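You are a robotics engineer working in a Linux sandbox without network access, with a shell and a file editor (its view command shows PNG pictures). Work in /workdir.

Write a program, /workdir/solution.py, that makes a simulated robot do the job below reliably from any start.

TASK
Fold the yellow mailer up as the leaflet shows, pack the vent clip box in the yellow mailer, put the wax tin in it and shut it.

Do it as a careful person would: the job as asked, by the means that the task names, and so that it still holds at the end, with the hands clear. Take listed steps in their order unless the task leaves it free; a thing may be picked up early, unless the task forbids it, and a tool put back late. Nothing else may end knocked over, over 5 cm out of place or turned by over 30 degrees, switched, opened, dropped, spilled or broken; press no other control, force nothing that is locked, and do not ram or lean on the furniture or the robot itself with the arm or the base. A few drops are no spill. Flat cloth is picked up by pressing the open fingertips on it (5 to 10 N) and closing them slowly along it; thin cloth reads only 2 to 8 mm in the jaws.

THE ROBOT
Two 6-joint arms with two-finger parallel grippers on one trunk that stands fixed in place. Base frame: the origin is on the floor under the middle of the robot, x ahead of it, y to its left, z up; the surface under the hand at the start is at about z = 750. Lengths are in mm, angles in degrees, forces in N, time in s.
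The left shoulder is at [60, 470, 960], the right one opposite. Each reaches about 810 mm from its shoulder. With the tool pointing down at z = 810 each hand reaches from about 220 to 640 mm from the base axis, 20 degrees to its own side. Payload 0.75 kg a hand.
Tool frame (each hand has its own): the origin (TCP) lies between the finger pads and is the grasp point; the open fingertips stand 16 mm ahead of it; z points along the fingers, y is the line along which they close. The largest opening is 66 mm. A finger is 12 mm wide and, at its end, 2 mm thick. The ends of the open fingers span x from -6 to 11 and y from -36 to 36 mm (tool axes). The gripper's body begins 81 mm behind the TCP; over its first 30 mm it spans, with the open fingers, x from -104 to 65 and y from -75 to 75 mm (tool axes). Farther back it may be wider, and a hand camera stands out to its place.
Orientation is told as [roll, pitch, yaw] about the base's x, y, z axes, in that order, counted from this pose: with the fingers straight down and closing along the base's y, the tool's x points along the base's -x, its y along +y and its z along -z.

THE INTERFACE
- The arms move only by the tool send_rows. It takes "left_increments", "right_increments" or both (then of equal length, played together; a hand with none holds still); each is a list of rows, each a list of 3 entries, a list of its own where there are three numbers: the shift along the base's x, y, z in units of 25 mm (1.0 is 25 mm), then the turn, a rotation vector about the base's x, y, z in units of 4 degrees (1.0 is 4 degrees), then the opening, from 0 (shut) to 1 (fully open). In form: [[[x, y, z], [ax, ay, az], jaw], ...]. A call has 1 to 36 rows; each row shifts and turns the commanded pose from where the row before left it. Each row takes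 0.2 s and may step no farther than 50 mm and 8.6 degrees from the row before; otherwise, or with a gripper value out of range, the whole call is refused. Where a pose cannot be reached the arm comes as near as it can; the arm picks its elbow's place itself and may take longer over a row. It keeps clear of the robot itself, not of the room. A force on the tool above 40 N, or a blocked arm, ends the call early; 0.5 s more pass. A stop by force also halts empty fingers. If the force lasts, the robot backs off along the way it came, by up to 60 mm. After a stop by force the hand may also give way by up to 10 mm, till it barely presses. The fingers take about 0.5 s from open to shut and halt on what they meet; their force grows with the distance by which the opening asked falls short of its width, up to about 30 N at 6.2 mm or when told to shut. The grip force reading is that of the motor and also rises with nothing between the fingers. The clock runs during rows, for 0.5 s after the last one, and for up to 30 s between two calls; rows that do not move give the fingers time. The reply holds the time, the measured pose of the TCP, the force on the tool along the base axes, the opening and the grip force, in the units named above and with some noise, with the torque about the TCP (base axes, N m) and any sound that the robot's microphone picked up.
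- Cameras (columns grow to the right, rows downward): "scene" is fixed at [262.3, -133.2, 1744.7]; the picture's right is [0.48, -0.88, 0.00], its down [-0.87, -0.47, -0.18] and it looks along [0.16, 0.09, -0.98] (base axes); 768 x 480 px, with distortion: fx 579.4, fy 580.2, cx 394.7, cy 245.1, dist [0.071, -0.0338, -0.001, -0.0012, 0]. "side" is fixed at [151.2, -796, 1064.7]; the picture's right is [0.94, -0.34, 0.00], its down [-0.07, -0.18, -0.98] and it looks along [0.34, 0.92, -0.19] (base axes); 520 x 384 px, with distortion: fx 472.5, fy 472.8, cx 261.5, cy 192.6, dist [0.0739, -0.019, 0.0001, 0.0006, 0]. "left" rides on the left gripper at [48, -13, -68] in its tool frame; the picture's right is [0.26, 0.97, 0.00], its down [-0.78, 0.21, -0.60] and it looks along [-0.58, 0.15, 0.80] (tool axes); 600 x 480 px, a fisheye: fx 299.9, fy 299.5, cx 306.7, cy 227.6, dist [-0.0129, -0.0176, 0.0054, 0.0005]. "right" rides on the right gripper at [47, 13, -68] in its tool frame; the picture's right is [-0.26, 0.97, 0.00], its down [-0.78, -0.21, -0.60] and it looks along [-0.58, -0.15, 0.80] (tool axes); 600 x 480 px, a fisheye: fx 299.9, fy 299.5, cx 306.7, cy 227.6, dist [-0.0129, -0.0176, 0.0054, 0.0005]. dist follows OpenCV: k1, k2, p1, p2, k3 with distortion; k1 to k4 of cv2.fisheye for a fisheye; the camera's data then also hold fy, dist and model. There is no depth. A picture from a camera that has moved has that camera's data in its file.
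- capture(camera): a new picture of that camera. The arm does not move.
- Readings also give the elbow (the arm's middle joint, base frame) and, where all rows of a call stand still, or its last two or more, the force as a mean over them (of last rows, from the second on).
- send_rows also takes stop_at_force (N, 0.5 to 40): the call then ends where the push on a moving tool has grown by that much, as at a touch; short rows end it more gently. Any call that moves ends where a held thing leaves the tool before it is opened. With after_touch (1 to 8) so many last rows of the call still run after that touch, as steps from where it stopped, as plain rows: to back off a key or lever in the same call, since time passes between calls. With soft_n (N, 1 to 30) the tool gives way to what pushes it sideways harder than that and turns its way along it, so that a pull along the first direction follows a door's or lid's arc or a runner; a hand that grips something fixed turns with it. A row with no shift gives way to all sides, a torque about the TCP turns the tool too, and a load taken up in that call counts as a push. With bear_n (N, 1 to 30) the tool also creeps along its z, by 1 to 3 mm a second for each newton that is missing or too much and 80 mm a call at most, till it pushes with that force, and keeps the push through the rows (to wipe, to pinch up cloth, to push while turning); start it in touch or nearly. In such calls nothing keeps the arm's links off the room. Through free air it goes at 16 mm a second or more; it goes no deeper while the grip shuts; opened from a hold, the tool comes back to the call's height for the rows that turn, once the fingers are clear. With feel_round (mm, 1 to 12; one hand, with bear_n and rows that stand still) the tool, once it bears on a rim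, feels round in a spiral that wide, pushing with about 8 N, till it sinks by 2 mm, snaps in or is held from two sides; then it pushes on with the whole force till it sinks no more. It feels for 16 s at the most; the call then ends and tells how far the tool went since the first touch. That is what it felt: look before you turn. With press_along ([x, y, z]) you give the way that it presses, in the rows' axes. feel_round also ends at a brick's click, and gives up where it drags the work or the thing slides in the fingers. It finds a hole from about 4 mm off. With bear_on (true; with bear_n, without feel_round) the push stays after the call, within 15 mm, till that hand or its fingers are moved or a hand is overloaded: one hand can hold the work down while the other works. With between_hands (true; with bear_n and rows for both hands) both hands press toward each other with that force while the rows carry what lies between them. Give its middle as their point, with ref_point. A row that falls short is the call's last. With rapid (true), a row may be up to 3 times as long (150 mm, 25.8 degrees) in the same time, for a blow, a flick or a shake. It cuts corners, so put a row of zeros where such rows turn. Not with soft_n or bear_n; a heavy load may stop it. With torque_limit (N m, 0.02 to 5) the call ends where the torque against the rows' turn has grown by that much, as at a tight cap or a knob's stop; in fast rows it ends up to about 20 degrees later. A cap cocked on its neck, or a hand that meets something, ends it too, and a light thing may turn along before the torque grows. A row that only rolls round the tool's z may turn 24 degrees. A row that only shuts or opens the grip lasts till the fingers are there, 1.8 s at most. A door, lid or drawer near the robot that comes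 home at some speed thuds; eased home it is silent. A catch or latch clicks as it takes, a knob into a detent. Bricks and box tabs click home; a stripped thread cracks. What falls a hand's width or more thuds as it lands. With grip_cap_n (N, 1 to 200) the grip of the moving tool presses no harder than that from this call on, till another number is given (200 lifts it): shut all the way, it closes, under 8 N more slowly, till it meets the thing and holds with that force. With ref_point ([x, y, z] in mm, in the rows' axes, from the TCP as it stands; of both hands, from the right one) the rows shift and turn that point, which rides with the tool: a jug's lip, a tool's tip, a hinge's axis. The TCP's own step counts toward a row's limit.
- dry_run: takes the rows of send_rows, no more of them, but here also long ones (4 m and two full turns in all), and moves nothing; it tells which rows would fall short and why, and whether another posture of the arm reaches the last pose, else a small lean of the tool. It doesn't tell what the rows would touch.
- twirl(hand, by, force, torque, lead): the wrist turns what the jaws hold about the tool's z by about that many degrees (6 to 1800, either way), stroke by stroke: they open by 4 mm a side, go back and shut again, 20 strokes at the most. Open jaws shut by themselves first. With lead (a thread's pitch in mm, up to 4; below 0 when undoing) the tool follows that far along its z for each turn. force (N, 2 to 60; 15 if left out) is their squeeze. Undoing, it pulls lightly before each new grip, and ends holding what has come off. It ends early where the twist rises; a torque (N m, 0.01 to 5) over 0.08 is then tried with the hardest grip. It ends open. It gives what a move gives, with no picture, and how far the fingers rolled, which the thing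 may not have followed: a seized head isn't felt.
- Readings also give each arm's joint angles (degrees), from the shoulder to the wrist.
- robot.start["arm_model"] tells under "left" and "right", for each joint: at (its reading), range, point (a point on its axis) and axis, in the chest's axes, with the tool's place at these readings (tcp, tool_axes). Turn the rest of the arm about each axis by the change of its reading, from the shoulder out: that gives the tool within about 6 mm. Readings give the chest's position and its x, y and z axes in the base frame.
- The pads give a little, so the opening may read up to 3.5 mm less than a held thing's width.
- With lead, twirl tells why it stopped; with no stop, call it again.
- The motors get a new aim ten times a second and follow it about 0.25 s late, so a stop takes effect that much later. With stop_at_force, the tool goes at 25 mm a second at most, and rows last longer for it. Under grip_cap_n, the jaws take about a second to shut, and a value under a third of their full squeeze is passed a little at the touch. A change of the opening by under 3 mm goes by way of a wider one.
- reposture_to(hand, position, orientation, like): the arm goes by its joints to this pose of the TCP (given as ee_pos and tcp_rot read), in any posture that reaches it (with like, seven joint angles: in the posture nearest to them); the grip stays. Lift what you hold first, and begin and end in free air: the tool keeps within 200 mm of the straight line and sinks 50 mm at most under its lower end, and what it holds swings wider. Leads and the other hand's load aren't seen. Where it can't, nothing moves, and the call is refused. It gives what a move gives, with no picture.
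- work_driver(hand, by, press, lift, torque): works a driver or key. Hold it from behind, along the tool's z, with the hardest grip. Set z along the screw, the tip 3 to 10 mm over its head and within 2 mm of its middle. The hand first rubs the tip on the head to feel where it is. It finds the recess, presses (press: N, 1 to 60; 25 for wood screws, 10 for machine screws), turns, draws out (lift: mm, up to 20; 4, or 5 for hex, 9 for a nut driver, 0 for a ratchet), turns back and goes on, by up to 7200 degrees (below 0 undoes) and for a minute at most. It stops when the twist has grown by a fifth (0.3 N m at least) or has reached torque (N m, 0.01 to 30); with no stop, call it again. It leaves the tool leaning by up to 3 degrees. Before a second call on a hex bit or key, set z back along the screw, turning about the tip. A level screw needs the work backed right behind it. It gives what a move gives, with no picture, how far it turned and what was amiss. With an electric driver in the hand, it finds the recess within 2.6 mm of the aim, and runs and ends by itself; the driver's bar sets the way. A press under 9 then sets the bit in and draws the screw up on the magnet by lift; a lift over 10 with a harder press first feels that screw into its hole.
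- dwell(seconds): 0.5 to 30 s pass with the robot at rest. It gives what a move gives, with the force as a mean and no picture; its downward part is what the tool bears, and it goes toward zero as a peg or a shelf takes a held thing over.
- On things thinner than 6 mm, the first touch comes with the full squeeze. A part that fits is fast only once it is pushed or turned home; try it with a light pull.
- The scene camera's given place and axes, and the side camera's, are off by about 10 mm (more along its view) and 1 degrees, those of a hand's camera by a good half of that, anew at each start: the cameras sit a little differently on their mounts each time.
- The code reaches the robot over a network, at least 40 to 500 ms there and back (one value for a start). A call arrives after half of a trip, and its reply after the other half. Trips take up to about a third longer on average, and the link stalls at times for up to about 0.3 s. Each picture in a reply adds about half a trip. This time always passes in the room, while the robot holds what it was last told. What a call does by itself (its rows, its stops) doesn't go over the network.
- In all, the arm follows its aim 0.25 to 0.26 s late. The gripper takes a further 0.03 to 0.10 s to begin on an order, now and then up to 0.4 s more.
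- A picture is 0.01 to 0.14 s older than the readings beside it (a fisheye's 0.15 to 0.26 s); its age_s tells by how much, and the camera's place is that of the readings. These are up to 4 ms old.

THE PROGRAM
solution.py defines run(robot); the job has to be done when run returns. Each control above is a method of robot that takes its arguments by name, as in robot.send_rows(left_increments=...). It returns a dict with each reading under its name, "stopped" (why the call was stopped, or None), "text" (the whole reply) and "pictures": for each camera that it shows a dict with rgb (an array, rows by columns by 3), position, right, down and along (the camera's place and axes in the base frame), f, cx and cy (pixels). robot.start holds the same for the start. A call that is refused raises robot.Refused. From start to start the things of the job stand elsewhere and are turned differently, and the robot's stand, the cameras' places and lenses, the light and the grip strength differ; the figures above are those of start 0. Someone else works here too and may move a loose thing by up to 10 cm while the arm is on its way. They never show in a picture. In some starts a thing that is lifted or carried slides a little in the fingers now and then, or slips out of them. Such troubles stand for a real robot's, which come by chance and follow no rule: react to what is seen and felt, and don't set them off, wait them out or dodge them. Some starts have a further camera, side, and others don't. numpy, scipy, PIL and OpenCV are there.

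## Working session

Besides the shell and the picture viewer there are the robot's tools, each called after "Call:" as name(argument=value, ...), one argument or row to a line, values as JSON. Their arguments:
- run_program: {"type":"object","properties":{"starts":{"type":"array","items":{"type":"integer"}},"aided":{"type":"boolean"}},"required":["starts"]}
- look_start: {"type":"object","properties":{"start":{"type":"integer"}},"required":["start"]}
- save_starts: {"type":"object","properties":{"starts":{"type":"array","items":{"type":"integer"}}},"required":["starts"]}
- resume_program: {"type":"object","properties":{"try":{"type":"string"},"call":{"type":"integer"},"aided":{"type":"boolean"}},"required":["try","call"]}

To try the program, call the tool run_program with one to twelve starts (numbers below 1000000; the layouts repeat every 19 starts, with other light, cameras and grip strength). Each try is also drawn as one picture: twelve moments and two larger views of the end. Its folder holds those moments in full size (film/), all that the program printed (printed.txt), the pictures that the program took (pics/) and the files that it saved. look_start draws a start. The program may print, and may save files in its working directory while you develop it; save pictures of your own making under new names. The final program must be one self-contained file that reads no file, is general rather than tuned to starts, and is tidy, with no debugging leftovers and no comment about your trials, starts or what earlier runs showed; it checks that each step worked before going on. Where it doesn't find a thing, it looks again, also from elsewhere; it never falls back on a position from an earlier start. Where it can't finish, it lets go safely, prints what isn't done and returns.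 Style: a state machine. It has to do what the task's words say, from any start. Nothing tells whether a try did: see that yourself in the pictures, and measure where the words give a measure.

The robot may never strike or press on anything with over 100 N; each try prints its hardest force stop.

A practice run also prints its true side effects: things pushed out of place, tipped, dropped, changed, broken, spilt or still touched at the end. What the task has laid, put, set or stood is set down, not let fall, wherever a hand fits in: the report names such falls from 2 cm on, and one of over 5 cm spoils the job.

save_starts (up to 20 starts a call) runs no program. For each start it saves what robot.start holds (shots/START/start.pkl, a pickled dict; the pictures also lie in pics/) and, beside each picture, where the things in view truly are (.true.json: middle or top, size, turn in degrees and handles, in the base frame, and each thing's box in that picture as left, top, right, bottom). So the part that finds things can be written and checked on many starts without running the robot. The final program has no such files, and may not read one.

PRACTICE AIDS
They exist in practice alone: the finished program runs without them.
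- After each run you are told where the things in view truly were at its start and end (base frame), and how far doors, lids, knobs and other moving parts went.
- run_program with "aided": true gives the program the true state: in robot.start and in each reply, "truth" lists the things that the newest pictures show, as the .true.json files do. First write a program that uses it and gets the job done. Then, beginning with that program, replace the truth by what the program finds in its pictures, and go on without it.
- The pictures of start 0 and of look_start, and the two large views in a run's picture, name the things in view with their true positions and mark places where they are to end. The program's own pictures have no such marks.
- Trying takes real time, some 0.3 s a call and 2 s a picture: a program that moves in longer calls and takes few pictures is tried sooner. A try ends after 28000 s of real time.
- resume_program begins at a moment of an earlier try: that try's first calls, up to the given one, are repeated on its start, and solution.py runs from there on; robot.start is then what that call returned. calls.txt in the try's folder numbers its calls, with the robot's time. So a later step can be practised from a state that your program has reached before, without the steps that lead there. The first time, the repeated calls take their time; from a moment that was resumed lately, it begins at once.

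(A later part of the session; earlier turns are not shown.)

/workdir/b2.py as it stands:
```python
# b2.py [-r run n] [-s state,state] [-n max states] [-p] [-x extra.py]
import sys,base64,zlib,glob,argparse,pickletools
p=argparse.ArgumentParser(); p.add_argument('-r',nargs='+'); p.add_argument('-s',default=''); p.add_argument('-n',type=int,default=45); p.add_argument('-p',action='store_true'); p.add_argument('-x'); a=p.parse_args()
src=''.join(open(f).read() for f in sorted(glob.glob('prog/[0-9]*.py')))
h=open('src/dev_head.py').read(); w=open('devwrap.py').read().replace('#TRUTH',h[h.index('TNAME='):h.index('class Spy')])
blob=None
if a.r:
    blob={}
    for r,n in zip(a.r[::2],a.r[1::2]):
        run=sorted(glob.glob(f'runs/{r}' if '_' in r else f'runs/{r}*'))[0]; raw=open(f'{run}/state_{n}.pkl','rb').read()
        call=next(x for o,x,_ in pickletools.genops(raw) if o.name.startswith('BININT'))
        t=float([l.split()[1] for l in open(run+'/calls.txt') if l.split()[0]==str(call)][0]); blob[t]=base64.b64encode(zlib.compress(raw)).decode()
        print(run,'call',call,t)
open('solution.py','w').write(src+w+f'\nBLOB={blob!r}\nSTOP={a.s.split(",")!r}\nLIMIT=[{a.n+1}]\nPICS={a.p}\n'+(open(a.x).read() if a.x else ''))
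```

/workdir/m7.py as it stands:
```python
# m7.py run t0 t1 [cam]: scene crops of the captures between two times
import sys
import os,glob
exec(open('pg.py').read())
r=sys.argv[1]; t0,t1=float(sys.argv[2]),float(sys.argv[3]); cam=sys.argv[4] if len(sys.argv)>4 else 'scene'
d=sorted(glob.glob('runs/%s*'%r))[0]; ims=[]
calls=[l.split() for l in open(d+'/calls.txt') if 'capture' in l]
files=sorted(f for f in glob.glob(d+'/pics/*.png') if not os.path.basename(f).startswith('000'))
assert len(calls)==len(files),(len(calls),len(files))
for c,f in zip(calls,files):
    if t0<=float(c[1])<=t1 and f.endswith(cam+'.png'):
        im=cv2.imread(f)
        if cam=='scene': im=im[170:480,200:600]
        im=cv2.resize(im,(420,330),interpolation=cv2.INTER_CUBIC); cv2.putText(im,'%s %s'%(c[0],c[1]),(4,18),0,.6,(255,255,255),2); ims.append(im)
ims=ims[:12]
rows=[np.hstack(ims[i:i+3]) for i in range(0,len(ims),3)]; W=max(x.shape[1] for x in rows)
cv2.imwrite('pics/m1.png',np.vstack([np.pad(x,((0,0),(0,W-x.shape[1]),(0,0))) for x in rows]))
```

View /workdir/pics/m1.png

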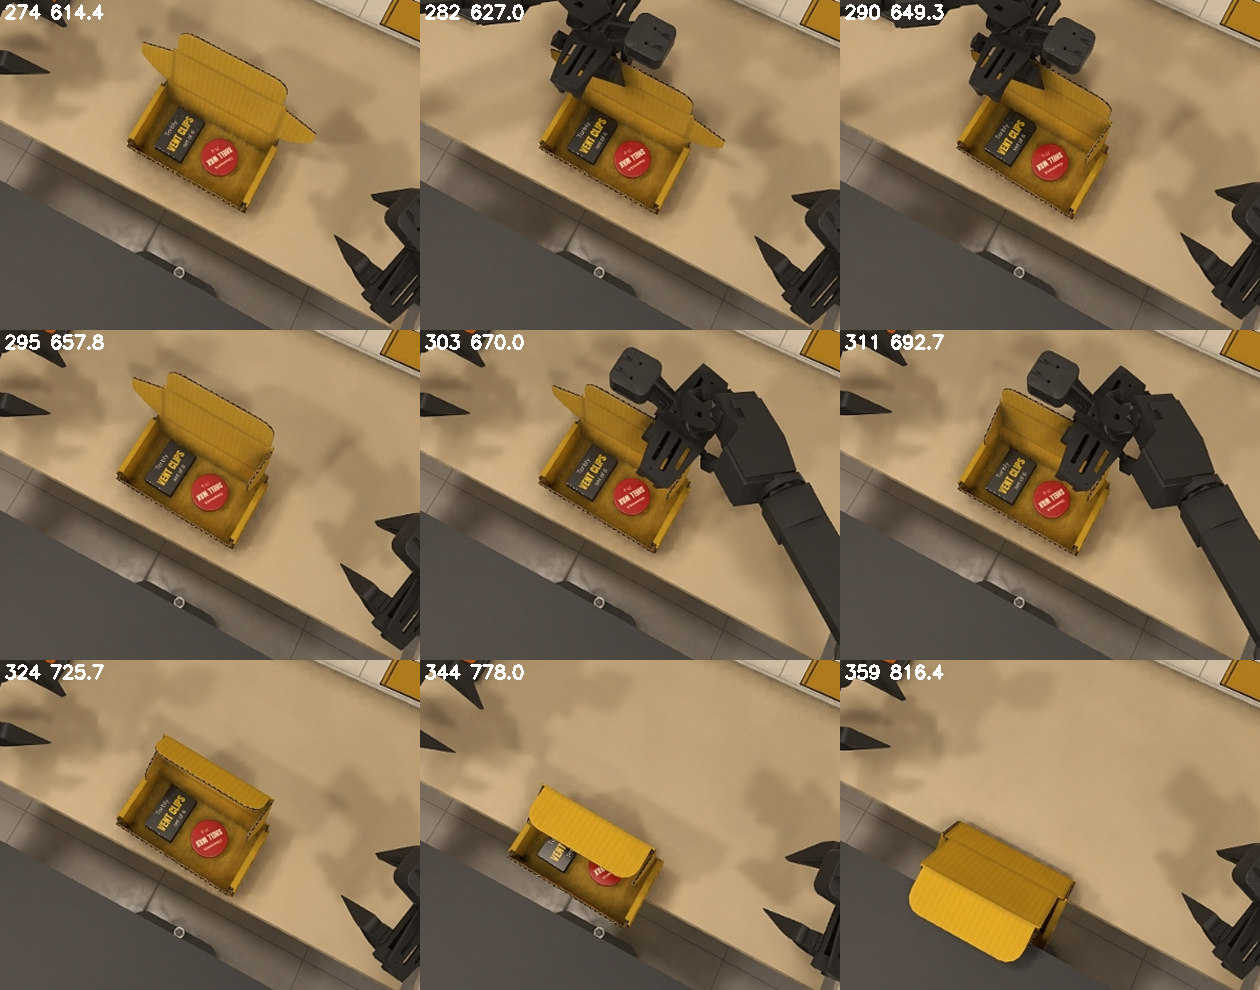

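View /workdir/runs/061_start132/film.png

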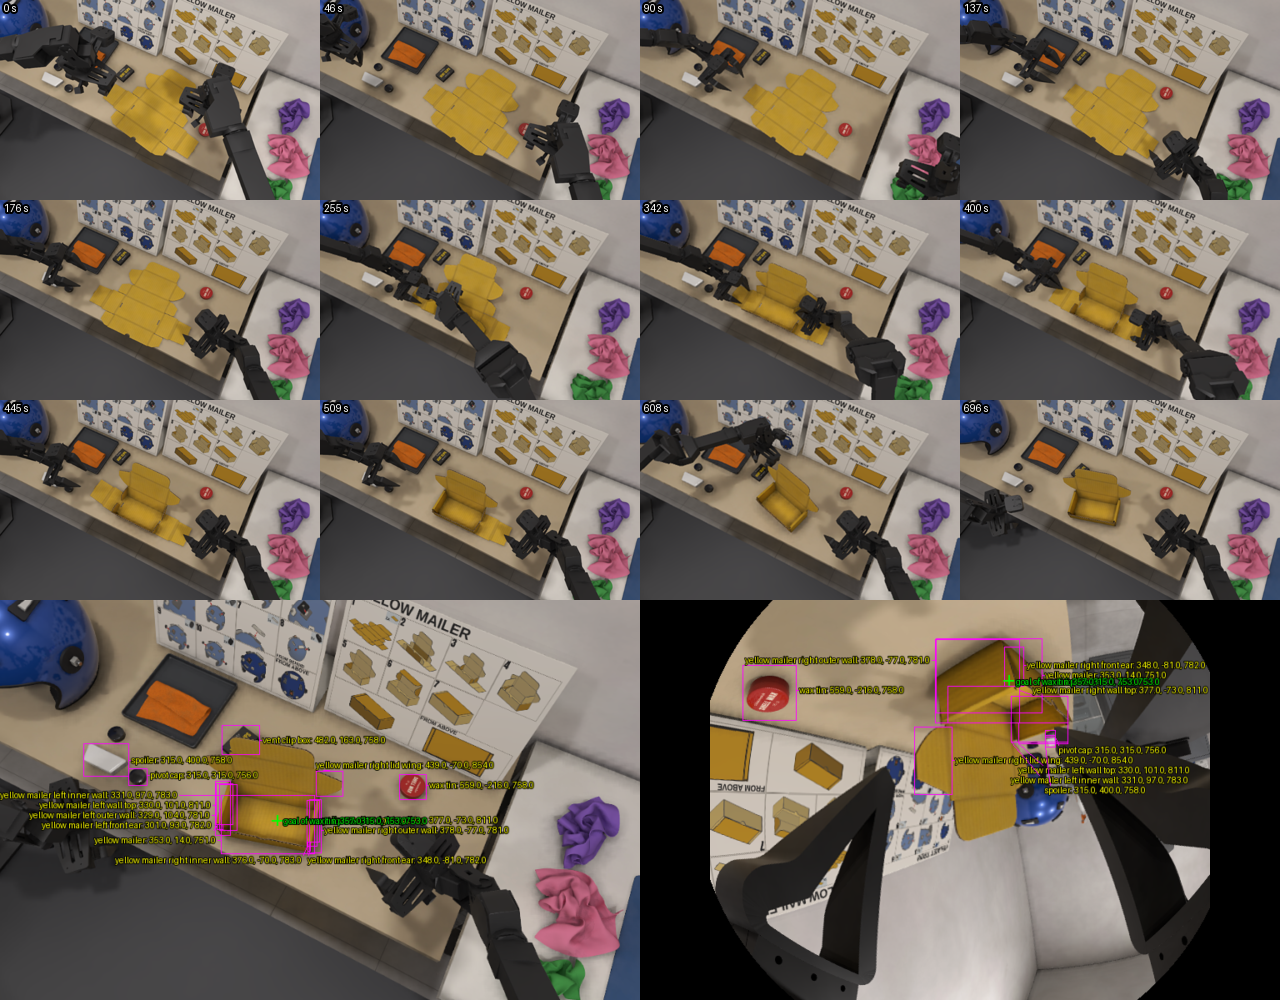

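```bash
cd /workdir && awk '$2>500' runs/061_start132/calls.txt | awk '{printf "%s@%s%s ",$1,$2,substr($4,1,1)}'
```

```text
228@506.8s 229@509.2s 230@509.2c 231@509.5c 232@509.6c 233@518.8s 234@521.6s 235@522.6s 236@523.6s 237@525.6s 238@526.6s 239@528.6s 240@535.1s 241@536.9s 242@538.7s 243@541.5s 244@549.8s 245@550.8s 246@554.7s 247@557.5s 248@560.9s 249@565.2s 250@573.1s 251@575.4s 252@575.4c 253@575.6c 254@575.8c 255@577.1c 256@585.6s 257@589.8s 258@590.8s 259@590.9c 260@593.9s 261@594.9s 262@594.9c 263@603.0s 264@606.4s 265@606.5c 266@608.0s 267@609.1s 268@610.1s 269@610.9s 270@612.5s 271@613.8s 272@616.9s 273@618.5s 274@620.9s 275@621.6s 276@624.5s 277@626.6s 278@629.0s 279@631.4s 280@632.4s 281@633.4s 282@634.4s 283@635.8s 284@637.2s 285@640.0s 286@647.9s 287@655.7s 288@660.1s 289@661.1s 290@662.1s 291@662.2c 292@662.4c 293@662.5c 294@663.4c 295@671.8s 296@675.2s 297@676.2s 298@677.2s 299@678.2s 300@678.2c 301@679.6s 302@687.5s 303@691.9s 304@695.6s 305@696.4s 
```

```bash
cd /workdir && python3 b2.py -p && python3 m7.py 061_start132 570 700 left
```

```text
(no output)
```

Call:
run_program(
  starts=[116,123,125,129,132],
  aided=true,
)

```text
start 116: the program ran to its end; ended at 767 s after 344 calls; force stops 0; side effects: none; picture: runs/062_start116/film.png
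truly, at the start (base frame, mm): yellow mailer middle [349.0, 65.0, 751.0], turned -106.0 degrees; vent clip box middle [538.0, 235.0, 758.0], turned 8.0 degrees; yellow mailer inside top [353.0, 64.0, 753.0], turned -106.0 degrees; wax tin middle [555.0, -213.0, 758.0], turned -40.0 degrees; yellow mailer left outer wall middle [382.0, 183.0, 751.0], turned to -0.0 degrees (shut 90.0, open 0.0); yellow mailer left wall top middle [391.0, 215.0, 751.0], turned to -0.0 degrees (shut 90.0, open 0.0); yellow mailer left inner wall middle [400.0, 245.0, 751.0], turned to -0.0 degrees (shut 90.0, open 0.0); yellow mailer left front ear middle [307.0, 191.0, 751.0], turned to -0.0 degrees (shut 90.0, open 0.0); yellow mailer left back ear middle [451.0, 150.0, 751.0], turned to 0.0 degrees (shut 90.0, open 0.0); yellow mailer front wall middle [276.0, 85.0, 751.0], turned to 0.0 degrees (shut 90.0, open 0.0); yellow mailer back wall middle [422.0, 44.0, 751.0], turned to -0.0 degrees (shut 90.0, open 0.0); yellow mailer left lid wing middle [521.0, 123.0, 751.0], turned to 0.0 degrees (shut 90.0, open 0.0); yellow mailer lid middle [494.0, 24.0, 751.0], turned to -0.0 degrees (shut 90.0, open 0.0); green cloth middle [308.0, -416.0, 769.0]; pink cloth middle [461.0, -438.0, 764.0]; yellow mailer right front ear middle [247.0, -21.0, 751.0], turned to -0.0 degrees (shut 90.0, open 0.0)
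truly, at the end (base frame, mm): yellow mailer middle [335.0, 26.0, 751.0], turned -94.0 degrees; vent clip box middle [346.0, 65.0, 761.0], turned -7.0 degrees; yellow mailer inside top [339.0, 26.0, 753.0], turned -94.0 degrees; wax tin middle [340.0, -1.0, 761.0], turned -56.0 degrees; green cloth middle [308.0, -416.0, 769.0]; pivot cap middle [315.0, 465.0, 756.0], turned -90.0 degrees; yellow mailer left wall top middle [342.0, 116.0, 811.0], turned to 84.3 degrees (shut 90.0, open 0.0); yellow mailer left front ear middle [315.0, 118.0, 780.0], turned to 89.4 degrees (shut 90.0, open 0.0); yellow mailer left outer wall middle [342.0, 119.0, 781.0], turned to 89.5 degrees (shut 90.0, open 0.0); pink cloth middle [461.0, -438.0, 764.0]; yellow mailer left inner wall middle [341.0, 112.0, 783.0], turned to 94.9 degrees (shut 90.0, open 0.0); yellow mailer left lid wing middle [348.0, 107.0, 787.0], turned to 91.7 degrees (shut 90.0, open 0.0); yellow mailer left back ear middle [370.0, 114.0, 781.0], turned to 89.3 degrees (shut 90.0, open 0.0); spoiler middle [315.0, 550.0, 758.0], turned -90.0 degrees; yellow mailer right wall top middle [328.0, -64.0, 811.0], turned to 80.7 degrees (shut 90.0, open 0.0); pivot cap middle [380.0, 565.0, 756.0], turned -90.0 degrees
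truly, parts that move: yellow mailer left outer wall turns from 90 (shut) to 0 (open) degrees: -0 at the start, -0.1 to 90.4 on the way, 89.5 at the end; yellow mailer left wall top turns from 90 (shut) to 0 (open) degrees: -0 at the start, -1.3 to 97.3 on the way, 84.3 at the end; yellow mailer left inner wall turns from 90 (shut) to 0 (open) degrees: -0 at the start, -0 to 108.8 on the way, 94.9 at the end; yellow mailer left front ear turns from 90 (shut) to 0 (open) degrees: -0 at the start, -14.9 to 149.5 on the way, 89.4 at the end; yellow mailer left back ear turns from 90 (shut) to 0 (open) degrees: 0 at the start, -5.3 to 144.9 on the way, 89.3 at the end; yellow mailer front wall turns from 90 (shut) to 0 (open) degrees: 0 at the start, 0 to 143.6 on the way, 89.4 at the end; yellow mailer back wall turns from 90 (shut) to 0 (open) degrees: -0 at the start, -0 to 138.3 on the way, 85.7 at the end; yellow mailer left lid wing turns from 90 (shut) to 0 (open) degrees: 0 at the start, 0 to 161.1 on the way, 91.7 at the end

start 123: the program ran to its end; ended at 803 s after 391 calls; force stops 0; side effects: none; picture: runs/062_start123/film.png
truly, at the start (base frame, mm): yellow mailer middle [367.0, -27.0, 751.0], turned -109.0 degrees; vent clip box middle [343.0, 211.0, 758.0], turned 36.0 degrees; yellow mailer inside top [371.0, -29.0, 753.0], turned -109.0 degrees; wax tin middle [520.0, -273.0, 758.0], turned 160.0 degrees; yellow mailer left front ear middle [333.0, 101.0, 751.0], turned to -0.0 degrees (shut 90.0, open 0.0); yellow mailer right outer wall middle [326.0, -144.0, 751.0], turned to -0.0 degrees (shut 90.0, open 0.0); yellow mailer right wall top middle [315.0, -175.0, 751.0], turned to -0.0 degrees (shut 90.0, open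 0.0); yellow mailer right inner wall middle [305.0, -205.0, 751.0], turned to -0.0 degrees (shut 90.0, open 0.0); yellow mailer right front ear middle [260.0, -107.0, 751.0], turned to -0.0 degrees (shut 90.0, open 0.0); yellow mailer left outer wall middle [408.0, 89.0, 751.0], turned to -0.0 degrees (shut 90.0, open 0.0); yellow mailer left wall top middle [418.0, 120.0, 751.0], turned to -0.0 degrees (shut 90.0, open 0.0); yellow mailer right back ear middle [401.0, -156.0, 751.0], turned to 0.0 degrees (shut 90.0, open 0.0); yellow mailer left inner wall middle [429.0, 150.0, 751.0], turned to -0.0 degrees (shut 90.0, open 0.0); yellow mailer front wall middle [296.0, -2.0, 751.0], turned to 0.0 degrees (shut 90.0, open 0.0); yellow mailer back wall middle [439.0, -53.0, 751.0], turned to -0.0 degrees (shut 90.0, open 0.0); yellow mailer left back ear middle [474.0, 52.0, 751.0], turned to 0.0 degrees (shut 90.0, open 0.0)
truly, at the end (base frame, mm): yellow mailer middle [319.0, -10.0, 751.0], turned -96.0 degrees; vent clip box middle [328.0, 33.0, 761.0], turned -8.0 degrees; yellow mailer inside top [323.0, -11.0, 753.0], turned -96.0 degrees; wax tin middle [320.0, -37.0, 761.0], turned 143.0 degrees; pivot cap middle [315.0, 365.0, 756.0], turned -90.0 degrees; spoiler middle [315.0, 450.0, 758.0], turned -90.0 degrees; green cloth middle [308.0, -516.0, 769.0]; pivot cap middle [380.0, 465.0, 756.0], turned -90.0 degrees; yellow mailer right wall top middle [310.0, -100.0, 811.0], turned to 79.4 degrees (shut 90.0, open 0.0); yellow mailer left wall top middle [328.0, 79.0, 811.0], turned to 80.7 degrees (shut 90.0, open 0.0); yellow mailer right outer wall middle [310.0, -104.0, 781.0], turned to 89.6 degrees (shut 90.0, open 0.0); yellow mailer right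 inner wall middle [311.0, -96.0, 783.0], turned to 99.8 degrees (shut 90.0, open 0.0); yellow mailer right front ear middle [283.0, -98.0, 780.0], turned to 89.4 degrees (shut 90.0, open 0.0); yellow mailer right back ear middle [336.0, -103.0, 779.0], turned to 89.4 degrees (shut 90.0, open 0.0); yellow mailer right lid wing middle [313.0, -90.0, 787.0], turned to 96.3 degrees (shut 90.0, open 0.0); orange cloth middle [497.0, 390.0, 757.0]
truly, parts that move: yellow mailer left front ear turns from 90 (shut) to 0 (open) degrees: -0 at the start, -16.9 to 149.9 on the way, 89.4 at the end; yellow mailer right outer wall turns from 90 (shut) to 0 (open) degrees: -0 at the start, -0.1 to 90.4 on the way, 89.6 at the end; yellow mailer right wall top turns from 90 (shut) to 0 (open) degrees: -0 at the start, -0.9 to 84.2 on the way, 79.4 at the end; yellow mailer right inner wall turns from 90 (shut) to 0 (open) degrees: -0 at the start, -0 to 106.3 on the way, 99.8 at the end; yellow mailer right front ear turns from 90 (shut) to 0 (open) degrees: -0 at the start, -16.9 to 147.7 on the way, 89.4 at the end; yellow mailer left outer wall turns from 90 (shut) to 0 (open) degrees: -0 at the start, -0 to 90.4 on the way, 89.6 at the end; yellow mailer left wall top turns from 90 (shut) to 0 (open) degrees: -0 at the start, -0.9 to 97.8 on the way, 80.7 at the end; yellow mailer right back ear turns from 90 (shut) to 0 (open) degrees: 0 at the start, -6.7 to 140.9 on the way, 89.4 at the end

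start 125: the program ran to its end; ended at 868 s after 425 calls; force stops 0; side effects: none; picture: runs/062_start125/film.png
truly, at the start (base frame, mm): yellow mailer middle [351.0, -79.0, 751.0], turned -87.0 degrees; vent clip box middle [490.0, 162.0, 758.0], turned -86.0 degrees; yellow mailer inside top [355.0, -79.0, 753.0], turned -87.0 degrees; wax tin middle [498.0, -309.0, 758.0], turned -136.0 degrees; yellow mailer right outer wall middle [358.0, -202.0, 751.0], turned to -0.0 degrees (shut 90.0, open 0.0); yellow mailer right wall top middle [360.0, -235.0, 751.0], turned to -0.0 degrees (shut 90.0, open 0.0); yellow mailer right inner wall middle [362.0, -266.0, 751.0], turned to -0.0 degrees (shut 90.0, open 0.0); yellow mailer left inner wall middle [341.0, 109.0, 751.0], turned to -0.0 degrees (shut 90.0, open 0.0); yellow mailer left wall top middle [343.0, 77.0, 751.0], turned to -0.0 degrees (shut 90.0, open 0.0); yellow mailer right back ear middle [432.0, -185.0, 751.0], turned to 0.0 degrees (shut 90.0, open 0.0); yellow mailer right front ear middle [283.0, -193.0, 751.0], turned to -0.0 degrees (shut 90.0, open 0.0); yellow mailer left outer wall middle [345.0, 44.0, 751.0], turned to -0.0 degrees (shut 90.0, open 0.0); yellow mailer left front ear middle [271.0, 27.0, 751.0], turned to -0.0 degrees (shut 90.0, open 0.0); yellow mailer left back ear middle [420.0, 35.0, 751.0], turned to 0.0 degrees (shut 90.0, open 0.0); yellow mailer right lid wing middle [507.0, -174.0, 751.0], turned to 0.0 degrees (shut 90.0, open 0.0); yellow mailer back wall middle [428.0, -75.0, 751.0], turned to -0.0 degrees (shut 90.0, open 0.0)
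truly, at the end (base frame, mm): yellow mailer middle [331.0, -10.0, 751.0], turned -93.0 degrees; vent clip box middle [338.0, 31.0, 761.0], turned -13.0 degrees; yellow mailer inside top [335.0, -10.0, 753.0], turned -93.0 degrees; wax tin middle [333.0, -39.0, 761.0], turned -152.0 degrees; pivot cap middle [315.0, 315.0, 756.0], turned -90.0 degrees; spoiler middle [315.0, 400.0, 758.0], turned -90.0 degrees; pivot cap middle [380.0, 415.0, 756.0], turned -90.0 degrees; yellow mailer right wall top middle [326.0, -100.0, 811.0], turned to 80.0 degrees (shut 90.0, open 0.0); yellow mailer right outer wall middle [326.0, -103.0, 781.0], turned to 89.6 degrees (shut 90.0, open 0.0); yellow mailer right front ear middle [299.0, -98.0, 780.0], turned to 89.4 degrees (shut 90.0, open 0.0); yellow mailer right inner wall middle [326.0, -96.0, 783.0], turned to 99.2 degrees (shut 90.0, open 0.0); orange cloth middle [497.0, 341.0, 757.0]; yellow mailer left wall top middle [337.0, 80.0, 811.0], turned to 82.9 degrees (shut 90.0, open 0.0); yellow mailer right lid wing middle [329.0, -90.0, 787.0], turned to 96.5 degrees (shut 90.0, open 0.0); yellow mailer right back ear middle [352.0, -101.0, 779.0], turned to 89.4 degrees (shut 90.0, open 0.0); green cloth middle [308.0, -566.0, 769.0]
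truly, parts that move: yellow mailer right outer wall turns from 90 (shut) to 0 (open) degrees: -0 at the start, -0 to 90.4 on the way, 89.6 at the end; yellow mailer right wall top turns from 90 (shut) to 0 (open) degrees: -0 at the start, -0.9 to 87.1 on the way, 80 at the end; yellow mailer right inner wall turns from 90 (shut) to 0 (open) degrees: -0 at the start, -0 to 108.7 on the way, 99.2 at the end; yellow mailer left inner wall turns from 90 (shut) to 0 (open) degrees: -0 at the start, -0 to 101.2 on the way, 96.4 at the end; yellow mailer left wall top turns from 90 (shut) to 0 (open) degrees: -0 at the start, -1.3 to 98.4 on the way, 82.9 at the end; yellow mailer right back ear turns from 90 (shut) to 0 (open) degrees: 0 at the start, -5.7 to 142.8 on the way, 89.4 at the end; yellow mailer right front ear turns from 90 (shut) to 0 (open) degrees: -0 at the start, -12.9 to 147.6 on the way, 89.4 at the end; yellow mailer left outer wall turns from 90 (shut) to 0 (open) degrees: -0 at the start, -0.1 to 90.4 on the way, 89.6 at the end

start 129: the program ran to its end; ended at 913 s after 412 calls; force stops 0; side effects: none; picture: runs/062_start129/film.png
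truly, at the start (base frame, mm): yellow mailer middle [367.0, 131.0, 751.0], turned -81.0 degrees; vent clip box middle [499.0, 333.0, 758.0], turned -18.0 degrees; yellow mailer inside top [371.0, 132.0, 753.0], turned -81.0 degrees; wax tin middle [495.0, -61.0, 758.0], turned 146.0 degrees; yellow mailer right front ear middle [310.0, 11.0, 751.0], turned to -0.0 degrees (shut 90.0, open 0.0); yellow mailer left inner wall middle [339.0, 317.0, 751.0], turned to -0.0 degrees (shut 90.0, open 0.0); yellow mailer right wall top middle [390.0, -23.0, 751.0], turned to -0.0 degrees (shut 90.0, open 0.0); yellow mailer left wall top middle [344.0, 285.0, 751.0], turned to -0.0 degrees (shut 90.0, open 0.0); yellow mailer right inner wall middle [395.0, -55.0, 751.0], turned to -0.0 degrees (shut 90.0, open 0.0); yellow mailer right outer wall middle [386.0, 9.0, 751.0], turned to -0.0 degrees (shut 90.0, open 0.0); yellow mailer left outer wall middle [349.0, 253.0, 751.0], turned to -0.0 degrees (shut 90.0, open 0.0); yellow mailer left back ear middle [425.0, 251.0, 751.0], turned to 0.0 degrees (shut 90.0, open 0.0); pivot cap middle [315.0, 465.0, 756.0], turned -90.0 degrees; yellow mailer left front ear middle [277.0, 229.0, 751.0], turned to -0.0 degrees (shut 90.0, open 0.0); yellow mailer front wall middle [292.0, 120.0, 751.0], turned to 0.0 degrees (shut 90.0, open 0.0); yellow mailer right back ear middle [457.0, 33.0, 751.0], turned to 0.0 degrees (shut 90.0, open 0.0)
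truly, at the end (base frame, mm): yellow mailer middle [335.0, 36.0, 751.0], turned -92.0 degrees; vent clip box middle [341.0, 78.0, 761.0], turned 178.0 degrees; yellow mailer inside top [339.0, 36.0, 753.0], turned -92.0 degrees; wax tin middle [341.0, 10.0, 761.0], turned 133.0 degrees; green cloth middle [308.0, -416.0, 769.0]; pivot cap middle [315.0, 465.0, 756.0], turned -90.0 degrees; yellow mailer left wall top middle [338.0, 126.0, 811.0], turned to 85.7 degrees (shut 90.0, open 0.0); yellow mailer left outer wall middle [338.0, 129.0, 781.0], turned to 89.5 degrees (shut 90.0, open 0.0); yellow mailer left front ear middle [311.0, 127.0, 780.0], turned to 89.4 degrees (shut 90.0, open 0.0); pink cloth middle [461.0, -438.0, 764.0]; yellow mailer left inner wall middle [338.0, 122.0, 782.0], turned to 93.6 degrees (shut 90.0, open 0.0); yellow mailer left lid wing middle [344.0, 115.0, 787.0], turned to 95.4 degrees (shut 90.0, open 0.0); yellow mailer left back ear middle [366.0, 125.0, 781.0], turned to 89.3 degrees (shut 90.0, open 0.0); yellow mailer right wall top middle [332.0, -54.0, 811.0], turned to 81.0 degrees (shut 90.0, open 0.0); orange cloth middle [497.0, 490.0, 757.0]; yellow mailer right outer wall middle [332.0, -58.0, 781.0], turned to 89.6 degrees (shut 90.0, open 0.0)
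truly, parts that move: yellow mailer right front ear turns from 90 (shut) to 0 (open) degrees: -0 at the start, -18.2 to 144.6 on the way, 89.4 at the end; yellow mailer left inner wall turns from 90 (shut) to 0 (open) degrees: -0 at the start, -0 to 108.4 on the way, 93.6 at the end; yellow mailer right wall top turns from 90 (shut) to 0 (open) degrees: -0 at the start, -0.7 to 90.2 on the way, 81 at the end; yellow mailer left wall top turns from 90 (shut) to 0 (open) degrees: -0 at the start, -1.4 to 90.1 on the way, 85.7 at the end; yellow mailer right inner wall turns from 90 (shut) to 0 (open) degrees: -0 at the start, -0 to 108.7 on the way, 98.2 at the end; yellow mailer right outer wall turns from 90 (shut) to 0 (open) degrees: -0 at the start, -0.2 to 90.4 on the way, 89.6 at the end; yellow mailer left outer wall turns from 90 (shut) to 0 (open) degrees: -0 at the start, -0.1 to 90.4 on the way, 89.5 at the end; yellow mailer left back ear turns from 90 (shut) to 0 (open) degrees: 0 at the start, -5.1 to 147.1 on the way, 89.3 at the end

start 132: the program ran to its end; ended at 864 s after 422 calls; force stops 0; side effects: none; picture: runs/062_start132/film.png
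truly, at the start (base frame, mm): yellow mailer middle [348.0, -52.0, 751.0], turned -100.0 degrees; vent clip box middle [485.0, 141.0, 758.0], turned -14.0 degrees; yellow mailer inside top [352.0, -53.0, 753.0], turned -100.0 degrees; wax tin middle [407.0, -275.0, 758.0], turned 179.0 degrees; yellow mailer right inner wall middle [317.0, -238.0, 751.0], turned to -0.0 degrees (shut 90.0, open 0.0); yellow mailer right wall top middle [323.0, -206.0, 751.0], turned to -0.0 degrees (shut 90.0, open 0.0); yellow mailer right outer wall middle [328.0, -174.0, 751.0], turned to -0.0 degrees (shut 90.0, open 0.0); yellow mailer right back ear middle [404.0, -173.0, 751.0], turned to 0.0 degrees (shut 90.0, open 0.0); yellow mailer right front ear middle [257.0, -148.0, 751.0], turned to -0.0 degrees (shut 90.0, open 0.0); yellow mailer right lid wing middle [479.0, -179.0, 751.0], turned to 0.0 degrees (shut 90.0, open 0.0); yellow mailer left front ear middle [293.0, 69.0, 751.0], turned to -0.0 degrees (shut 90.0, open 0.0); yellow mailer left outer wall middle [369.0, 69.0, 751.0], turned to -0.0 degrees (shut 90.0, open 0.0); yellow mailer front wall middle [274.0, -40.0, 751.0], turned to 0.0 degrees (shut 90.0, open 0.0); yellow mailer left wall top middle [374.0, 101.0, 751.0], turned to -0.0 degrees (shut 90.0, open 0.0); yellow mailer back wall middle [424.0, -65.0, 751.0], turned to -0.0 degrees (shut 90.0, open 0.0); yellow mailer left inner wall middle [380.0, 133.0, 751.0], turned to -0.0 degrees (shut 90.0, open 0.0)
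truly, at the end (base frame, mm): yellow mailer middle [320.0, -5.0, 751.0], turned -92.0 degrees; vent clip box middle [324.0, 34.0, 761.0], turned -4.0 degrees; yellow mailer inside top [324.0, -5.0, 753.0], turned -92.0 degrees; wax tin middle [322.0, -32.0, 761.0], turned 167.0 degrees; pivot cap middle [315.0, 315.0, 756.0], turned -90.0 degrees; spoiler middle [315.0, 400.0, 758.0], turned -90.0 degrees; pivot cap middle [380.0, 415.0, 756.0], turned -90.0 degrees; yellow mailer right wall top middle [316.0, -95.0, 811.0], turned to 79.9 degrees (shut 90.0, open 0.0); yellow mailer left wall top middle [323.0, 85.0, 811.0], turned to 81.3 degrees (shut 90.0, open 0.0); yellow mailer right outer wall middle [316.0, -99.0, 781.0], turned to 89.6 degrees (shut 90.0, open 0.0); yellow mailer right front ear middle [289.0, -94.0, 780.0], turned to 89.4 degrees (shut 90.0, open 0.0); yellow mailer right inner wall middle [316.0, -92.0, 783.0], turned to 99.3 degrees (shut 90.0, open 0.0); orange cloth middle [497.0, 341.0, 757.0]; yellow mailer right lid wing middle [323.0, -85.0, 787.0], turned to 95.2 degrees (shut 90.0, open 0.0); yellow mailer right back ear middle [344.0, -96.0, 781.0], turned to 89.4 degrees (shut 90.0, open 0.0); green cloth middle [308.0, -566.0, 769.0]
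truly, parts that move: yellow mailer right inner wall turns from 90 (shut) to 0 (open) degrees: -0 at the start, -0 to 106.4 on the way, 99.3 at the end; yellow mailer right wall top turns from 90 (shut) to 0 (open) degrees: -0 at the start, -0.8 to 84.8 on the way, 79.9 at the end; yellow mailer right outer wall turns from 90 (shut) to 0 (open) degrees: -0 at the start, -0.2 to 90.6 on the way, 89.6 at the end; yellow mailer right back ear turns from 90 (shut) to 0 (open) degrees: 0 at the start, -5.4 to 145.9 on the way, 89.4 at the end; yellow mailer right front ear turns from 90 (shut) to 0 (open) degrees: -0 at the start, -18 to 149 on the way, 89.4 at the end; yellow mailer right lid wing turns from 90 (shut) to 0 (open) degrees: 0 at the start, 0 to 161.5 on the way, 95.2 at the end; yellow mailer left front ear turns from 90 (shut) to 0 (open) degrees: -0 at the start, -18 to 150.7 on the way, 89.4 at the end; yellow mailer left outer wall turns from 90 (shut) to 0 (open) degrees: -0 at the start, -0.1 to 90.4 on the way, 89.6 at the end
```

```bash
cd /workdir && for r in runs/062*; do echo "## $r"; grep -E 'off |While' $r/log.txt; sed -n '/pack_box/,$p' $r/log.txt | grep -v -E 'spot|ahead|packed|held|put  ' | cut -c1-170; done
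```

```text
## runs/062_start116
   off [ 5.7 -0.4] edge 260 blank [349 64 -16]
== 17 pack_box call 212 t480
   look226 0.78/136 [5 3 -3]
   look243 0.83/238 [6 5 -3]
== 18 pack_tin call 243 t536
   look257 0.87/168 [5 3 -3]
   look275 0.81/233 [4 2 -2]
== 19 right_wing call 275 t593
   look282 0.84/141 [2 5 -2] e[2 1 0]
   wing      [44 -53 112] F[3 2 -3] w10.5 @285 M[-5 1 -2] RW 166
   look291 0.86/147 [-3 7 -3] RW 98
   look296 0.83/232 [-3 7 -3]
== 20 left_wing call 296 t638
   look303 0.82/165 [-6 3 -4]
   wing      [45 56 111] F[5 -1 -4] w12.1 @306 M[-4 -4 2] LW 161
   look312 0.88/157 [-10 -0 -3] LW 91
== 21 fold_tuck call 312 t674
   tuck      [24 -21 151] F[-2 -1 15] w1.9 @316 M[-3 -2 -0] LID 11 TUCK 84
   look323 0.88/251 [-14 -4 -4] TUCK 49
== 22 fold_tuck call 323 t707
== 23 shut_lid call 323 t707
   press 12.0 18.9
   hold      [0 95 60] F[-2 2 19] w55.9 @327
   sq open   [-31 -27 77] F[4 9 -1] w54.4 @332 LID 65 TUCK 99
   home      [-42 -31 54] F[-1 -5 19] w62.5 @334 F 81
   squared   [-30 -31 54] F[-5 -11 17] w39.3 @336 F 89 B? 91 LID 92
   look343 0.96/240 [-14 -4 -4] F 89 LID 90 TUCK 90
== 24 shut_lid call 343 t758
== 25 retire call 343 t758
end t767
## runs/062_start123
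   off [ 3.3 -0.8] edge 257 blank [367 -27 -19]
== 19 pack_box call 250 t522
   look266 0.73/140 [1 2 -1] e[-2 -0 0]
   look281 0.78/222 [3 3 -2]
== 20 pack_tin call 281 t575
   look297 0.83/161 [3 2 -1]
   look312 0.76/209 [2 2 -1]
== 21 right_wing call 312 t626
   look322 0.80/136 [-5 9 -2] B 87(83) LID 0(5)
   wing      [45 -55 109] F[7 2 -6] w11.7 @325 M[-6 0 -2] RW 163
   look331 0.84/133 [-10 10 -3] RW 98
   look336 0.80/208 [-10 10 -3]
== 22 left_wing call 336 t673
   look345 0.84/172 [-13 5 -3] e[2 -0 -0]
   wing      [44 55 111] F[6 -2 -5] w11.8 @349 M[-6 -2 2] LW 163
   look355 0.87/175 [-18 3 -2] e[2 -0 -0] LW 94 RW 101(96)
== 23 fold_tuck call 355 t710
   tuck      [26 -24 151] F[-2 -3 14] w1.6 @362 M[-8 -2 -0] LID 11 TUCK 85 RW 96
   look369 0.90/236 [-29 -1 -4] TUCK 48
== 24 fold_tuck call 369 t744
== 25 shut_lid call 369 t744
   press 12.0 16.9
   hold      [-2 96 58] F[0 -0 17] w55.4 @373
   sq open   [-31 -28 76] F[4 6 -0] w54.0 @379 LID 65 TUCK 99
   home      [-43 -29 55] F[-1 -4 20] w62.6 @381 M[-7 -2 -1] F 80
   squared   [-36 -26 55] F[-5 -9 15] w37.7 @383 M[-6 -0 -1] F 89 B? 91 LID 92
   look390 0.97/250 [-29 -1 -5] F 89 LID 89 TUCK 87
== 26 shut_lid call 390 t794
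== 27 retire call 390 t794
end t803
## runs/062_start125
   off [-1.7 -6.7] edge 257 blank [352 -79 3]
While shutting the lid: the fingers missed the side.
While shutting the lid: the fingers missed the side.
While shutting the lid: the fingers missed the side.
== 19 pack_box call 252 t548
   look268 0.76/120 [8 -4 -2]
   look282 0.77/218 [7 -3 -3]
== 20 pack_tin call 282 t599
   look297 0.81/145 [7 -3 -2]
   look312 0.76/221 [5 -3 -2]
== 21 right_wing call 312 t650
   look320 0.80/132 [1 2 -1] e[2 1 0] B 87(82) LID 0(4)
   wing      [44 -54 110] F[8 2 1] w12.0 @324 M[-8 1 -2] B 83 RW 164
   look330 0.84/128 [-5 4 -3] e[2 1 -0] RW 97
   look335 0.78/215 [-6 3 -3]
== 22 left_wing call 335 t695
   look346 0.76/136 [-9 -1 -3] e[3 -0 -0] B 87(83) LID 0(4)
   wing      [44 55 112] F[8 -4 -5] w11.1 @350 M[-7 -3 2] B 83 LW 164
   look356 0.77/121 [-15 -3 -1] e[3 -0 -0] LW 95
== 23 fold_tuck call 356 t734
   tuck      [24 -22 149] F[-2 -3 12] w2.2 @362 M[-9 -1 -0] LID 10 TUCK 88
   look369 0.83/202 [-24 -5 -2] TUCK 50
== 24 fold_tuck call 369 t767
== 25 shut_lid call 369 t767
   press 12.0 2.1
   hold      [-4 105 44] F[2 -1 2] w55.8 @374
While shutting the lid: the fingers missed the side.
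== 26 shut_lid call 374 t774
   look380 0.85/200 [-25 -5 -2] LID 1 TUCK 50 LW 98 RW 99
   press 12.0 1.4
   hold      [-5 104 43] F[2 -1 1] w55.9 @385
While shutting the lid: the fingers missed the side.
== 27 shut_lid call 385 t787
   look391 0.86/208 [-25 -6 -2] LID 1 TUCK 50 LW 98 RW 98
   press 12.0 2.9
   hold      [-7 104 44] F[2 -1 3] w56.0 @396
While shutting the lid: the fingers missed the side.
== 28 shut_lid call 396 t800
   look402 0.86/206 [-25 -6 -2] LID 1 TUCK 50 LW 98 RW 100
   press 12.0 17.1
   hold      [-1 96 59] F[2 -1 17] w55.7 @407
   sq open   [-29 -29 74] F[4 5 -2] w53.7 @413 M[-2 -2 -1] LID 65 TUCK 99
   home      [-41 -30 54] F[-2 -4 22] w62.2 @415 M[-6 -3 -2] F 81
   squared   [-32 -27 54] F[-4 -7 18] w39.3 @417 M[-1 -0 -3] F 89 B? 91 LID 92
   look424 0.91/224 [-20 -7 -4] F 89 LID 86 TUCK 91
== 29 shut_lid call 424 t858
== 30 retire call 424 t858
end t868
## runs/062_start129
   off [ 1.2 -2.1] edge 255 blank [367 131 8]
While creasing the front wall: a hand did not get there.
While creasing the front wall: a hand did not get there.
== 21 pack_box call 272 t602
   look292 0.74/123 [-0 6 -2] LI 98(93)
   look306 0.72/184 [-1 7 -3] LI 98(93)
== 22 pack_tin call 306 t677
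   look324 0.76/134 [-1 6 -3] LI 98(93)
   look339 0.74/188 [-4 5 -1] LI 98(93)
== 23 right_wing call 339 t734
   look346 0.75/117 [-8 7 -0] e[-3 0 0] LI 98(93)
   wing      [44 -56 111] F[4 1 -3] w11.9 @350 M[-1 2 -2] RW 162
   look356 0.84/102 [-9 11 -2] LI 98(93) RW 94
   look361 0.78/177 [-10 9 -2] LI 98(93)
== 24 left_wing call 361 t780
   look371 0.89/120 [-10 8 -3] RW 102(96)
   wing      [44 56 111] F[8 -1 0] w12.0 @374 LI 93 LW 162 RW 96
   look380 0.90/127 [-13 7 -1] LW 96 RW 106(96)
== 25 fold_tuck call 380 t819
   tuck      [25 -22 150] F[-2 -1 14] w1.9 @385 LID 11 TUCK 84 RW 96
   look392 0.84/180 [-15 4 -2] TUCK 49 LI 98(93) RW 107(96)
== 26 fold_tuck call 392 t853
== 27 shut_lid call 392 t853
   press 10.4 21.7
   hold      [-1 94 63] F[-5 2 22] w56.0 @396 LI 93 RW 96
   sq open   [-29 -28 76] F[4 9 0] w54.4 @400 LID 65 TUCK 99 LI 94 RW 96
   home      [-41 -31 55] F[-1 -6 22] w61.9 @402 F 81 LI 94 RW 96
   squared   [-30 -30 55] F[-7 -12 21] w39.2 @404 F 89 B? 91 LID 92 LI 94 RW 96
   look411 0.85/210 [-15 4 -2] F 90 LID 92 TUCK 88 LI 98(94) RW 107(96)
== 28 shut_lid call 411 t902
== 29 retire call 411 t902
end t913
## runs/062_start132
   off [ 5.7 -5.4] edge 261 blank [348 -52 -10]
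== 20 pack_box call 276 t574
   look294 0.78/147 [3 1 -2]
   look311 0.74/231 [2 3 -2]
== 21 pack_tin call 311 t631
   look328 0.77/140 [1 2 -2]
   look346 0.75/232 [1 3 -2]
== 22 right_wing call 346 t687
   look355 0.81/163 [-3 7 -1] B 86(82) LID 0(5)
   wing      [44 -58 110] F[6 1 -5] w12.0 @358 M[-7 2 -3] B 82 RW 162
   look364 0.80/138 [-8 10 -4] B 86(82) LID 0(4) RW 97
   look369 0.77/239 [-9 9 -3]
== 23 left_wing call 369 t733
   look381 0.77/159 [-12 5 -4] e[2 0 -0] B 87(83) LID 0(5)
   wing      [45 57 111] F[8 -2 -1] w12.6 @384 M[-6 -3 2] B 83 LW 160
   look390 0.81/148 [-17 2 -2] LW 97
== 24 fold_tuck call 390 t773
   tuck      [23 -21 150] F[-2 -0 13] w2.2 @394 M[-9 0 0] LID 11 TUCK 86 RW 95
   look401 0.83/219 [-30 1 -3] TUCK 49
== 25 fold_tuck call 401 t805
== 26 shut_lid call 401 t805
   press 12.0 20.3
   hold      [-1 94 62] F[-2 3 20] w55.6 @405
   sq open   [-30 -28 77] F[5 8 0] w54.4 @410 LID 65 TUCK 99
   home      [-43 -31 54] F[-1 -2 19] w62.0 @412 F 81
   squared   [-30 -30 55] F[-5 -11 16] w38.7 @414 F 89 B? 91 LID 92
   look421 0.91/200 [-29 0 -3] F 89 LID 92 TUCK 88
== 27 shut_lid call 421 t854
== 28 retire call 421 t854
end t864
```

View /workdir/pics/m1.png

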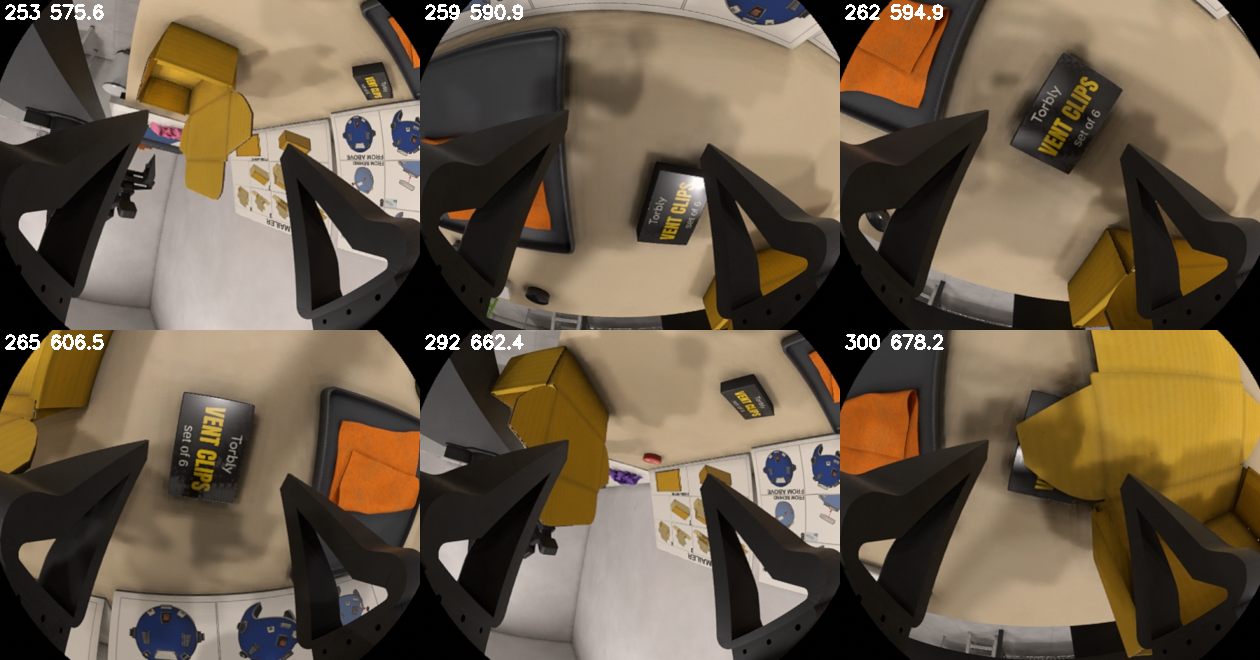

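```bash
cd /workdir && sed -n '/lift_front/,/lift_back/p' runs/062_start129/log.txt | cut -c1-260; echo; sed -n '/make_room/,/place_blank/p' runs/062_start132/log.txt | cut -c1-200;  sed -n '/pack_box/,/pack_tin/p' runs/062_start132/log.txt | cut -c1-200; grep calib runs/06[02]*/log.txt | cut -c1-150
```

```text
== 6 lift_front call 87 t150
   press 7.300000000000001 27.3
   lean 13
   ! 94 right hand out of reach, approached as far as the arm can: row 6 (row 6: the arm would meet the robot's body; short by 3.0 mm and 0.0 degrees)
While creasing the front wall: a hand did not get there.
== 7 lift_front call 94 t164
While creasing the front wall: a hand did not get there.
== 8 lift_front call 97 t175
   look103 0.85/492 [-5 7 -0] F -1
   press 8.5 28.3
   lean 9
   front up  [-60 -32 49] F[-6 -5 -3] w65.8 @113 F 73
   look118 0.90/337 [-4 6 0] F 38
== 9 lift_back call 118 t211

== 2 make_room call 25 t44
   spot26 box scene [492 132 -12] 0.82 true[492 134 758 -15]
   spot27 tin scene None 0.46 true[411 -281 758 -2]
   spot29 tin scene None 0.43 true[411 -281 758 -2]
   spot31 tin scene [411 -282 0] 0.95 true[411 -281 758 -2]
   aside vent clip box [491.7 132.  -12. ] [560. 190.]
   spot37 box left [493 134 -14] 0.82 true[492 134 758 -15]
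   held      [103 215 5] F[-2 3 3] w44.7 @42
   put       [159 282 5] F[-3 2 5] w44.7 @48
== 3 make_room call 52 t96
   spot53 box scene [559 189 -2] 0.75 true[560 192 758 -10]
   spot54 tin scene [411 -282 0] 0.95 true[411 -281 758 -2]
   aside wax tin [ 410.7 -282.     0. ] [ 560. -226.]
   spot58 tin right [409 -280 0] 0.95 true[411 -281 758 -2]
   held      [94 -212 7] F[0 -0 4] w51.9 @62
   put       [234 -129 8] F[-2 -0 3] w51.9 @67
== 4 make_room call 71 t139
   spot72 box scene [559 189 -2] 0.75 true[560 192 758 -10]
   spot73 tin scene [564 -226 0] 0.91 true[563 -225 758 -1]
== 5 place_blank call 73 t139
== 20 pack_box call 276 t574
   spot277 box scene [559 189 -12] 0.78 true[560 192 758 -10]
   spot281 box left [561 190 -10] 0.82 true[560 192 758 -10]
   held      [196 205 4] F[3 -2 2] w44.5 @288
   look294 0.78/147 [3 1 -2]
   spot295 box left [347 20 -2] 0.73 true[346 23 844 -1]
   ahead 3.5655716836470117
   put       [-2 33 6] F[-1 2 3] w44.5 @302
   spot305 box left [358 26 -2] 0.93 true[358 26 761 -2]
   look311 0.74/231 [2 3 -2]
   packed [-0.8 32.8  0.1]
== 21 pack_tin call 311 t631
runs/060_start10/log.txt:   calib [1.  1.  0.6 1.2 0.9 0.6] 10 [ 0.9  0.5 -0.6 -2.2  0.6  0.2] [ 0.3  0.2 -0.4 -1.4  1.7 -1. ]
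runs/060_start12/log.txt:   calib [0.7 1.  0.8 0.6 0.7 0.5] 10 [ 0.1 -0.1  0.2 -1.6  2.5  1.8] [-1.  -0.2  0.3  3.2  1.8  1.6]
runs/060_start13/log.txt:   calib [0.7 1.8 1.1 0.8 1.  0.8] 10 [ 1.3  0.3 -0.6 -3.  -0.6  2.2] [ 0.2  0.1 -0.3 -1.6  1.   0.1]
runs/060_start16/log.txt:   calib [0.8 1.  0.6 0.5 0.5 0.5] 10 [-1.1 -0.  -0.1  2.2  0.9  1.5] [ 0.9  0.   0.1 -2.8 -0.4 -2.1]
runs/060_start3/log.txt:   calib [0.8 1.2 1.  0.5 0.5 0.5] 10 [ 2.6  0.1 -0.3 -5.4 -2.6 -1. ] [-1.2 -0.  -0.   1.8  0.1 -0.1]
runs/060_start5/log.txt:   calib [0.4 1.8 0.5 0.6 0.5 0.7] 10 [-0.5 -0.1  0.2 -0.2  0.3 -0.2] [-0.1 -0.4  0.2  1.9 -1.8 -1.2]
runs/060_start6/log.txt:   calib [0.4 1.1 0.8 0.5 0.5 0.9] 10 [-1.2 -0.1 -0.2  3.5  1.   1.5] [ 0.8  0.  -0.4 -2.3  1.2 -1.4]
runs/060_start7/log.txt:   calib [1.2 1.9 1.3 0.9 0.9 1.2] 10 [-0.6 -0.1 -0.4  1.9  0.1  0.4] [ 0.4 -0.   0.4 -2.2 -0.6 -0.7]
runs/062_start116/log.txt:   calib [0.7 1.5 1.  0.8 0.9 0.6] 10 [ 1.6  0.8 -0.9 -4.8 -1.   4.6] [ 0.3  0.3 -0.3 -1.9 -1.1 -0.8]
runs/062_start123/log.txt:   calib [1.5 0.9 0.8 0.6 0.5 0.6] 10 [-1.1  0.2 -0.3  2.   0.2 -2. ] [ 0.9 -0.2  0.1 -1.7 -1.6 -0.3]
runs/062_start125/log.txt:   calib [1.7 1.9 1.6 1.  0.5 1.4] 10 [-0.5  0.  -0.3  3.5 -1.3  1.7] [-0.5 -0.   0.3 -2.1  2.  -1.6]
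runs/062_start129/log.txt:   calib [0.7 1.5 0.8 0.7 0.9 0.7] 10 [-0.2 -0.1  0.   0.9 -0.6  4.5] [-0.6 -0.2  0.4  0.6  0.4 -3.1]
runs/062_start132/log.txt:   calib [0.6 1.  0.9 0.6 0.7 0.7] 10 [ 0.2  0.  -0.4  1.5 -2.8 -1. ] [-0.4  0.  -0.1 -1.5  0.2 -0.6]
```

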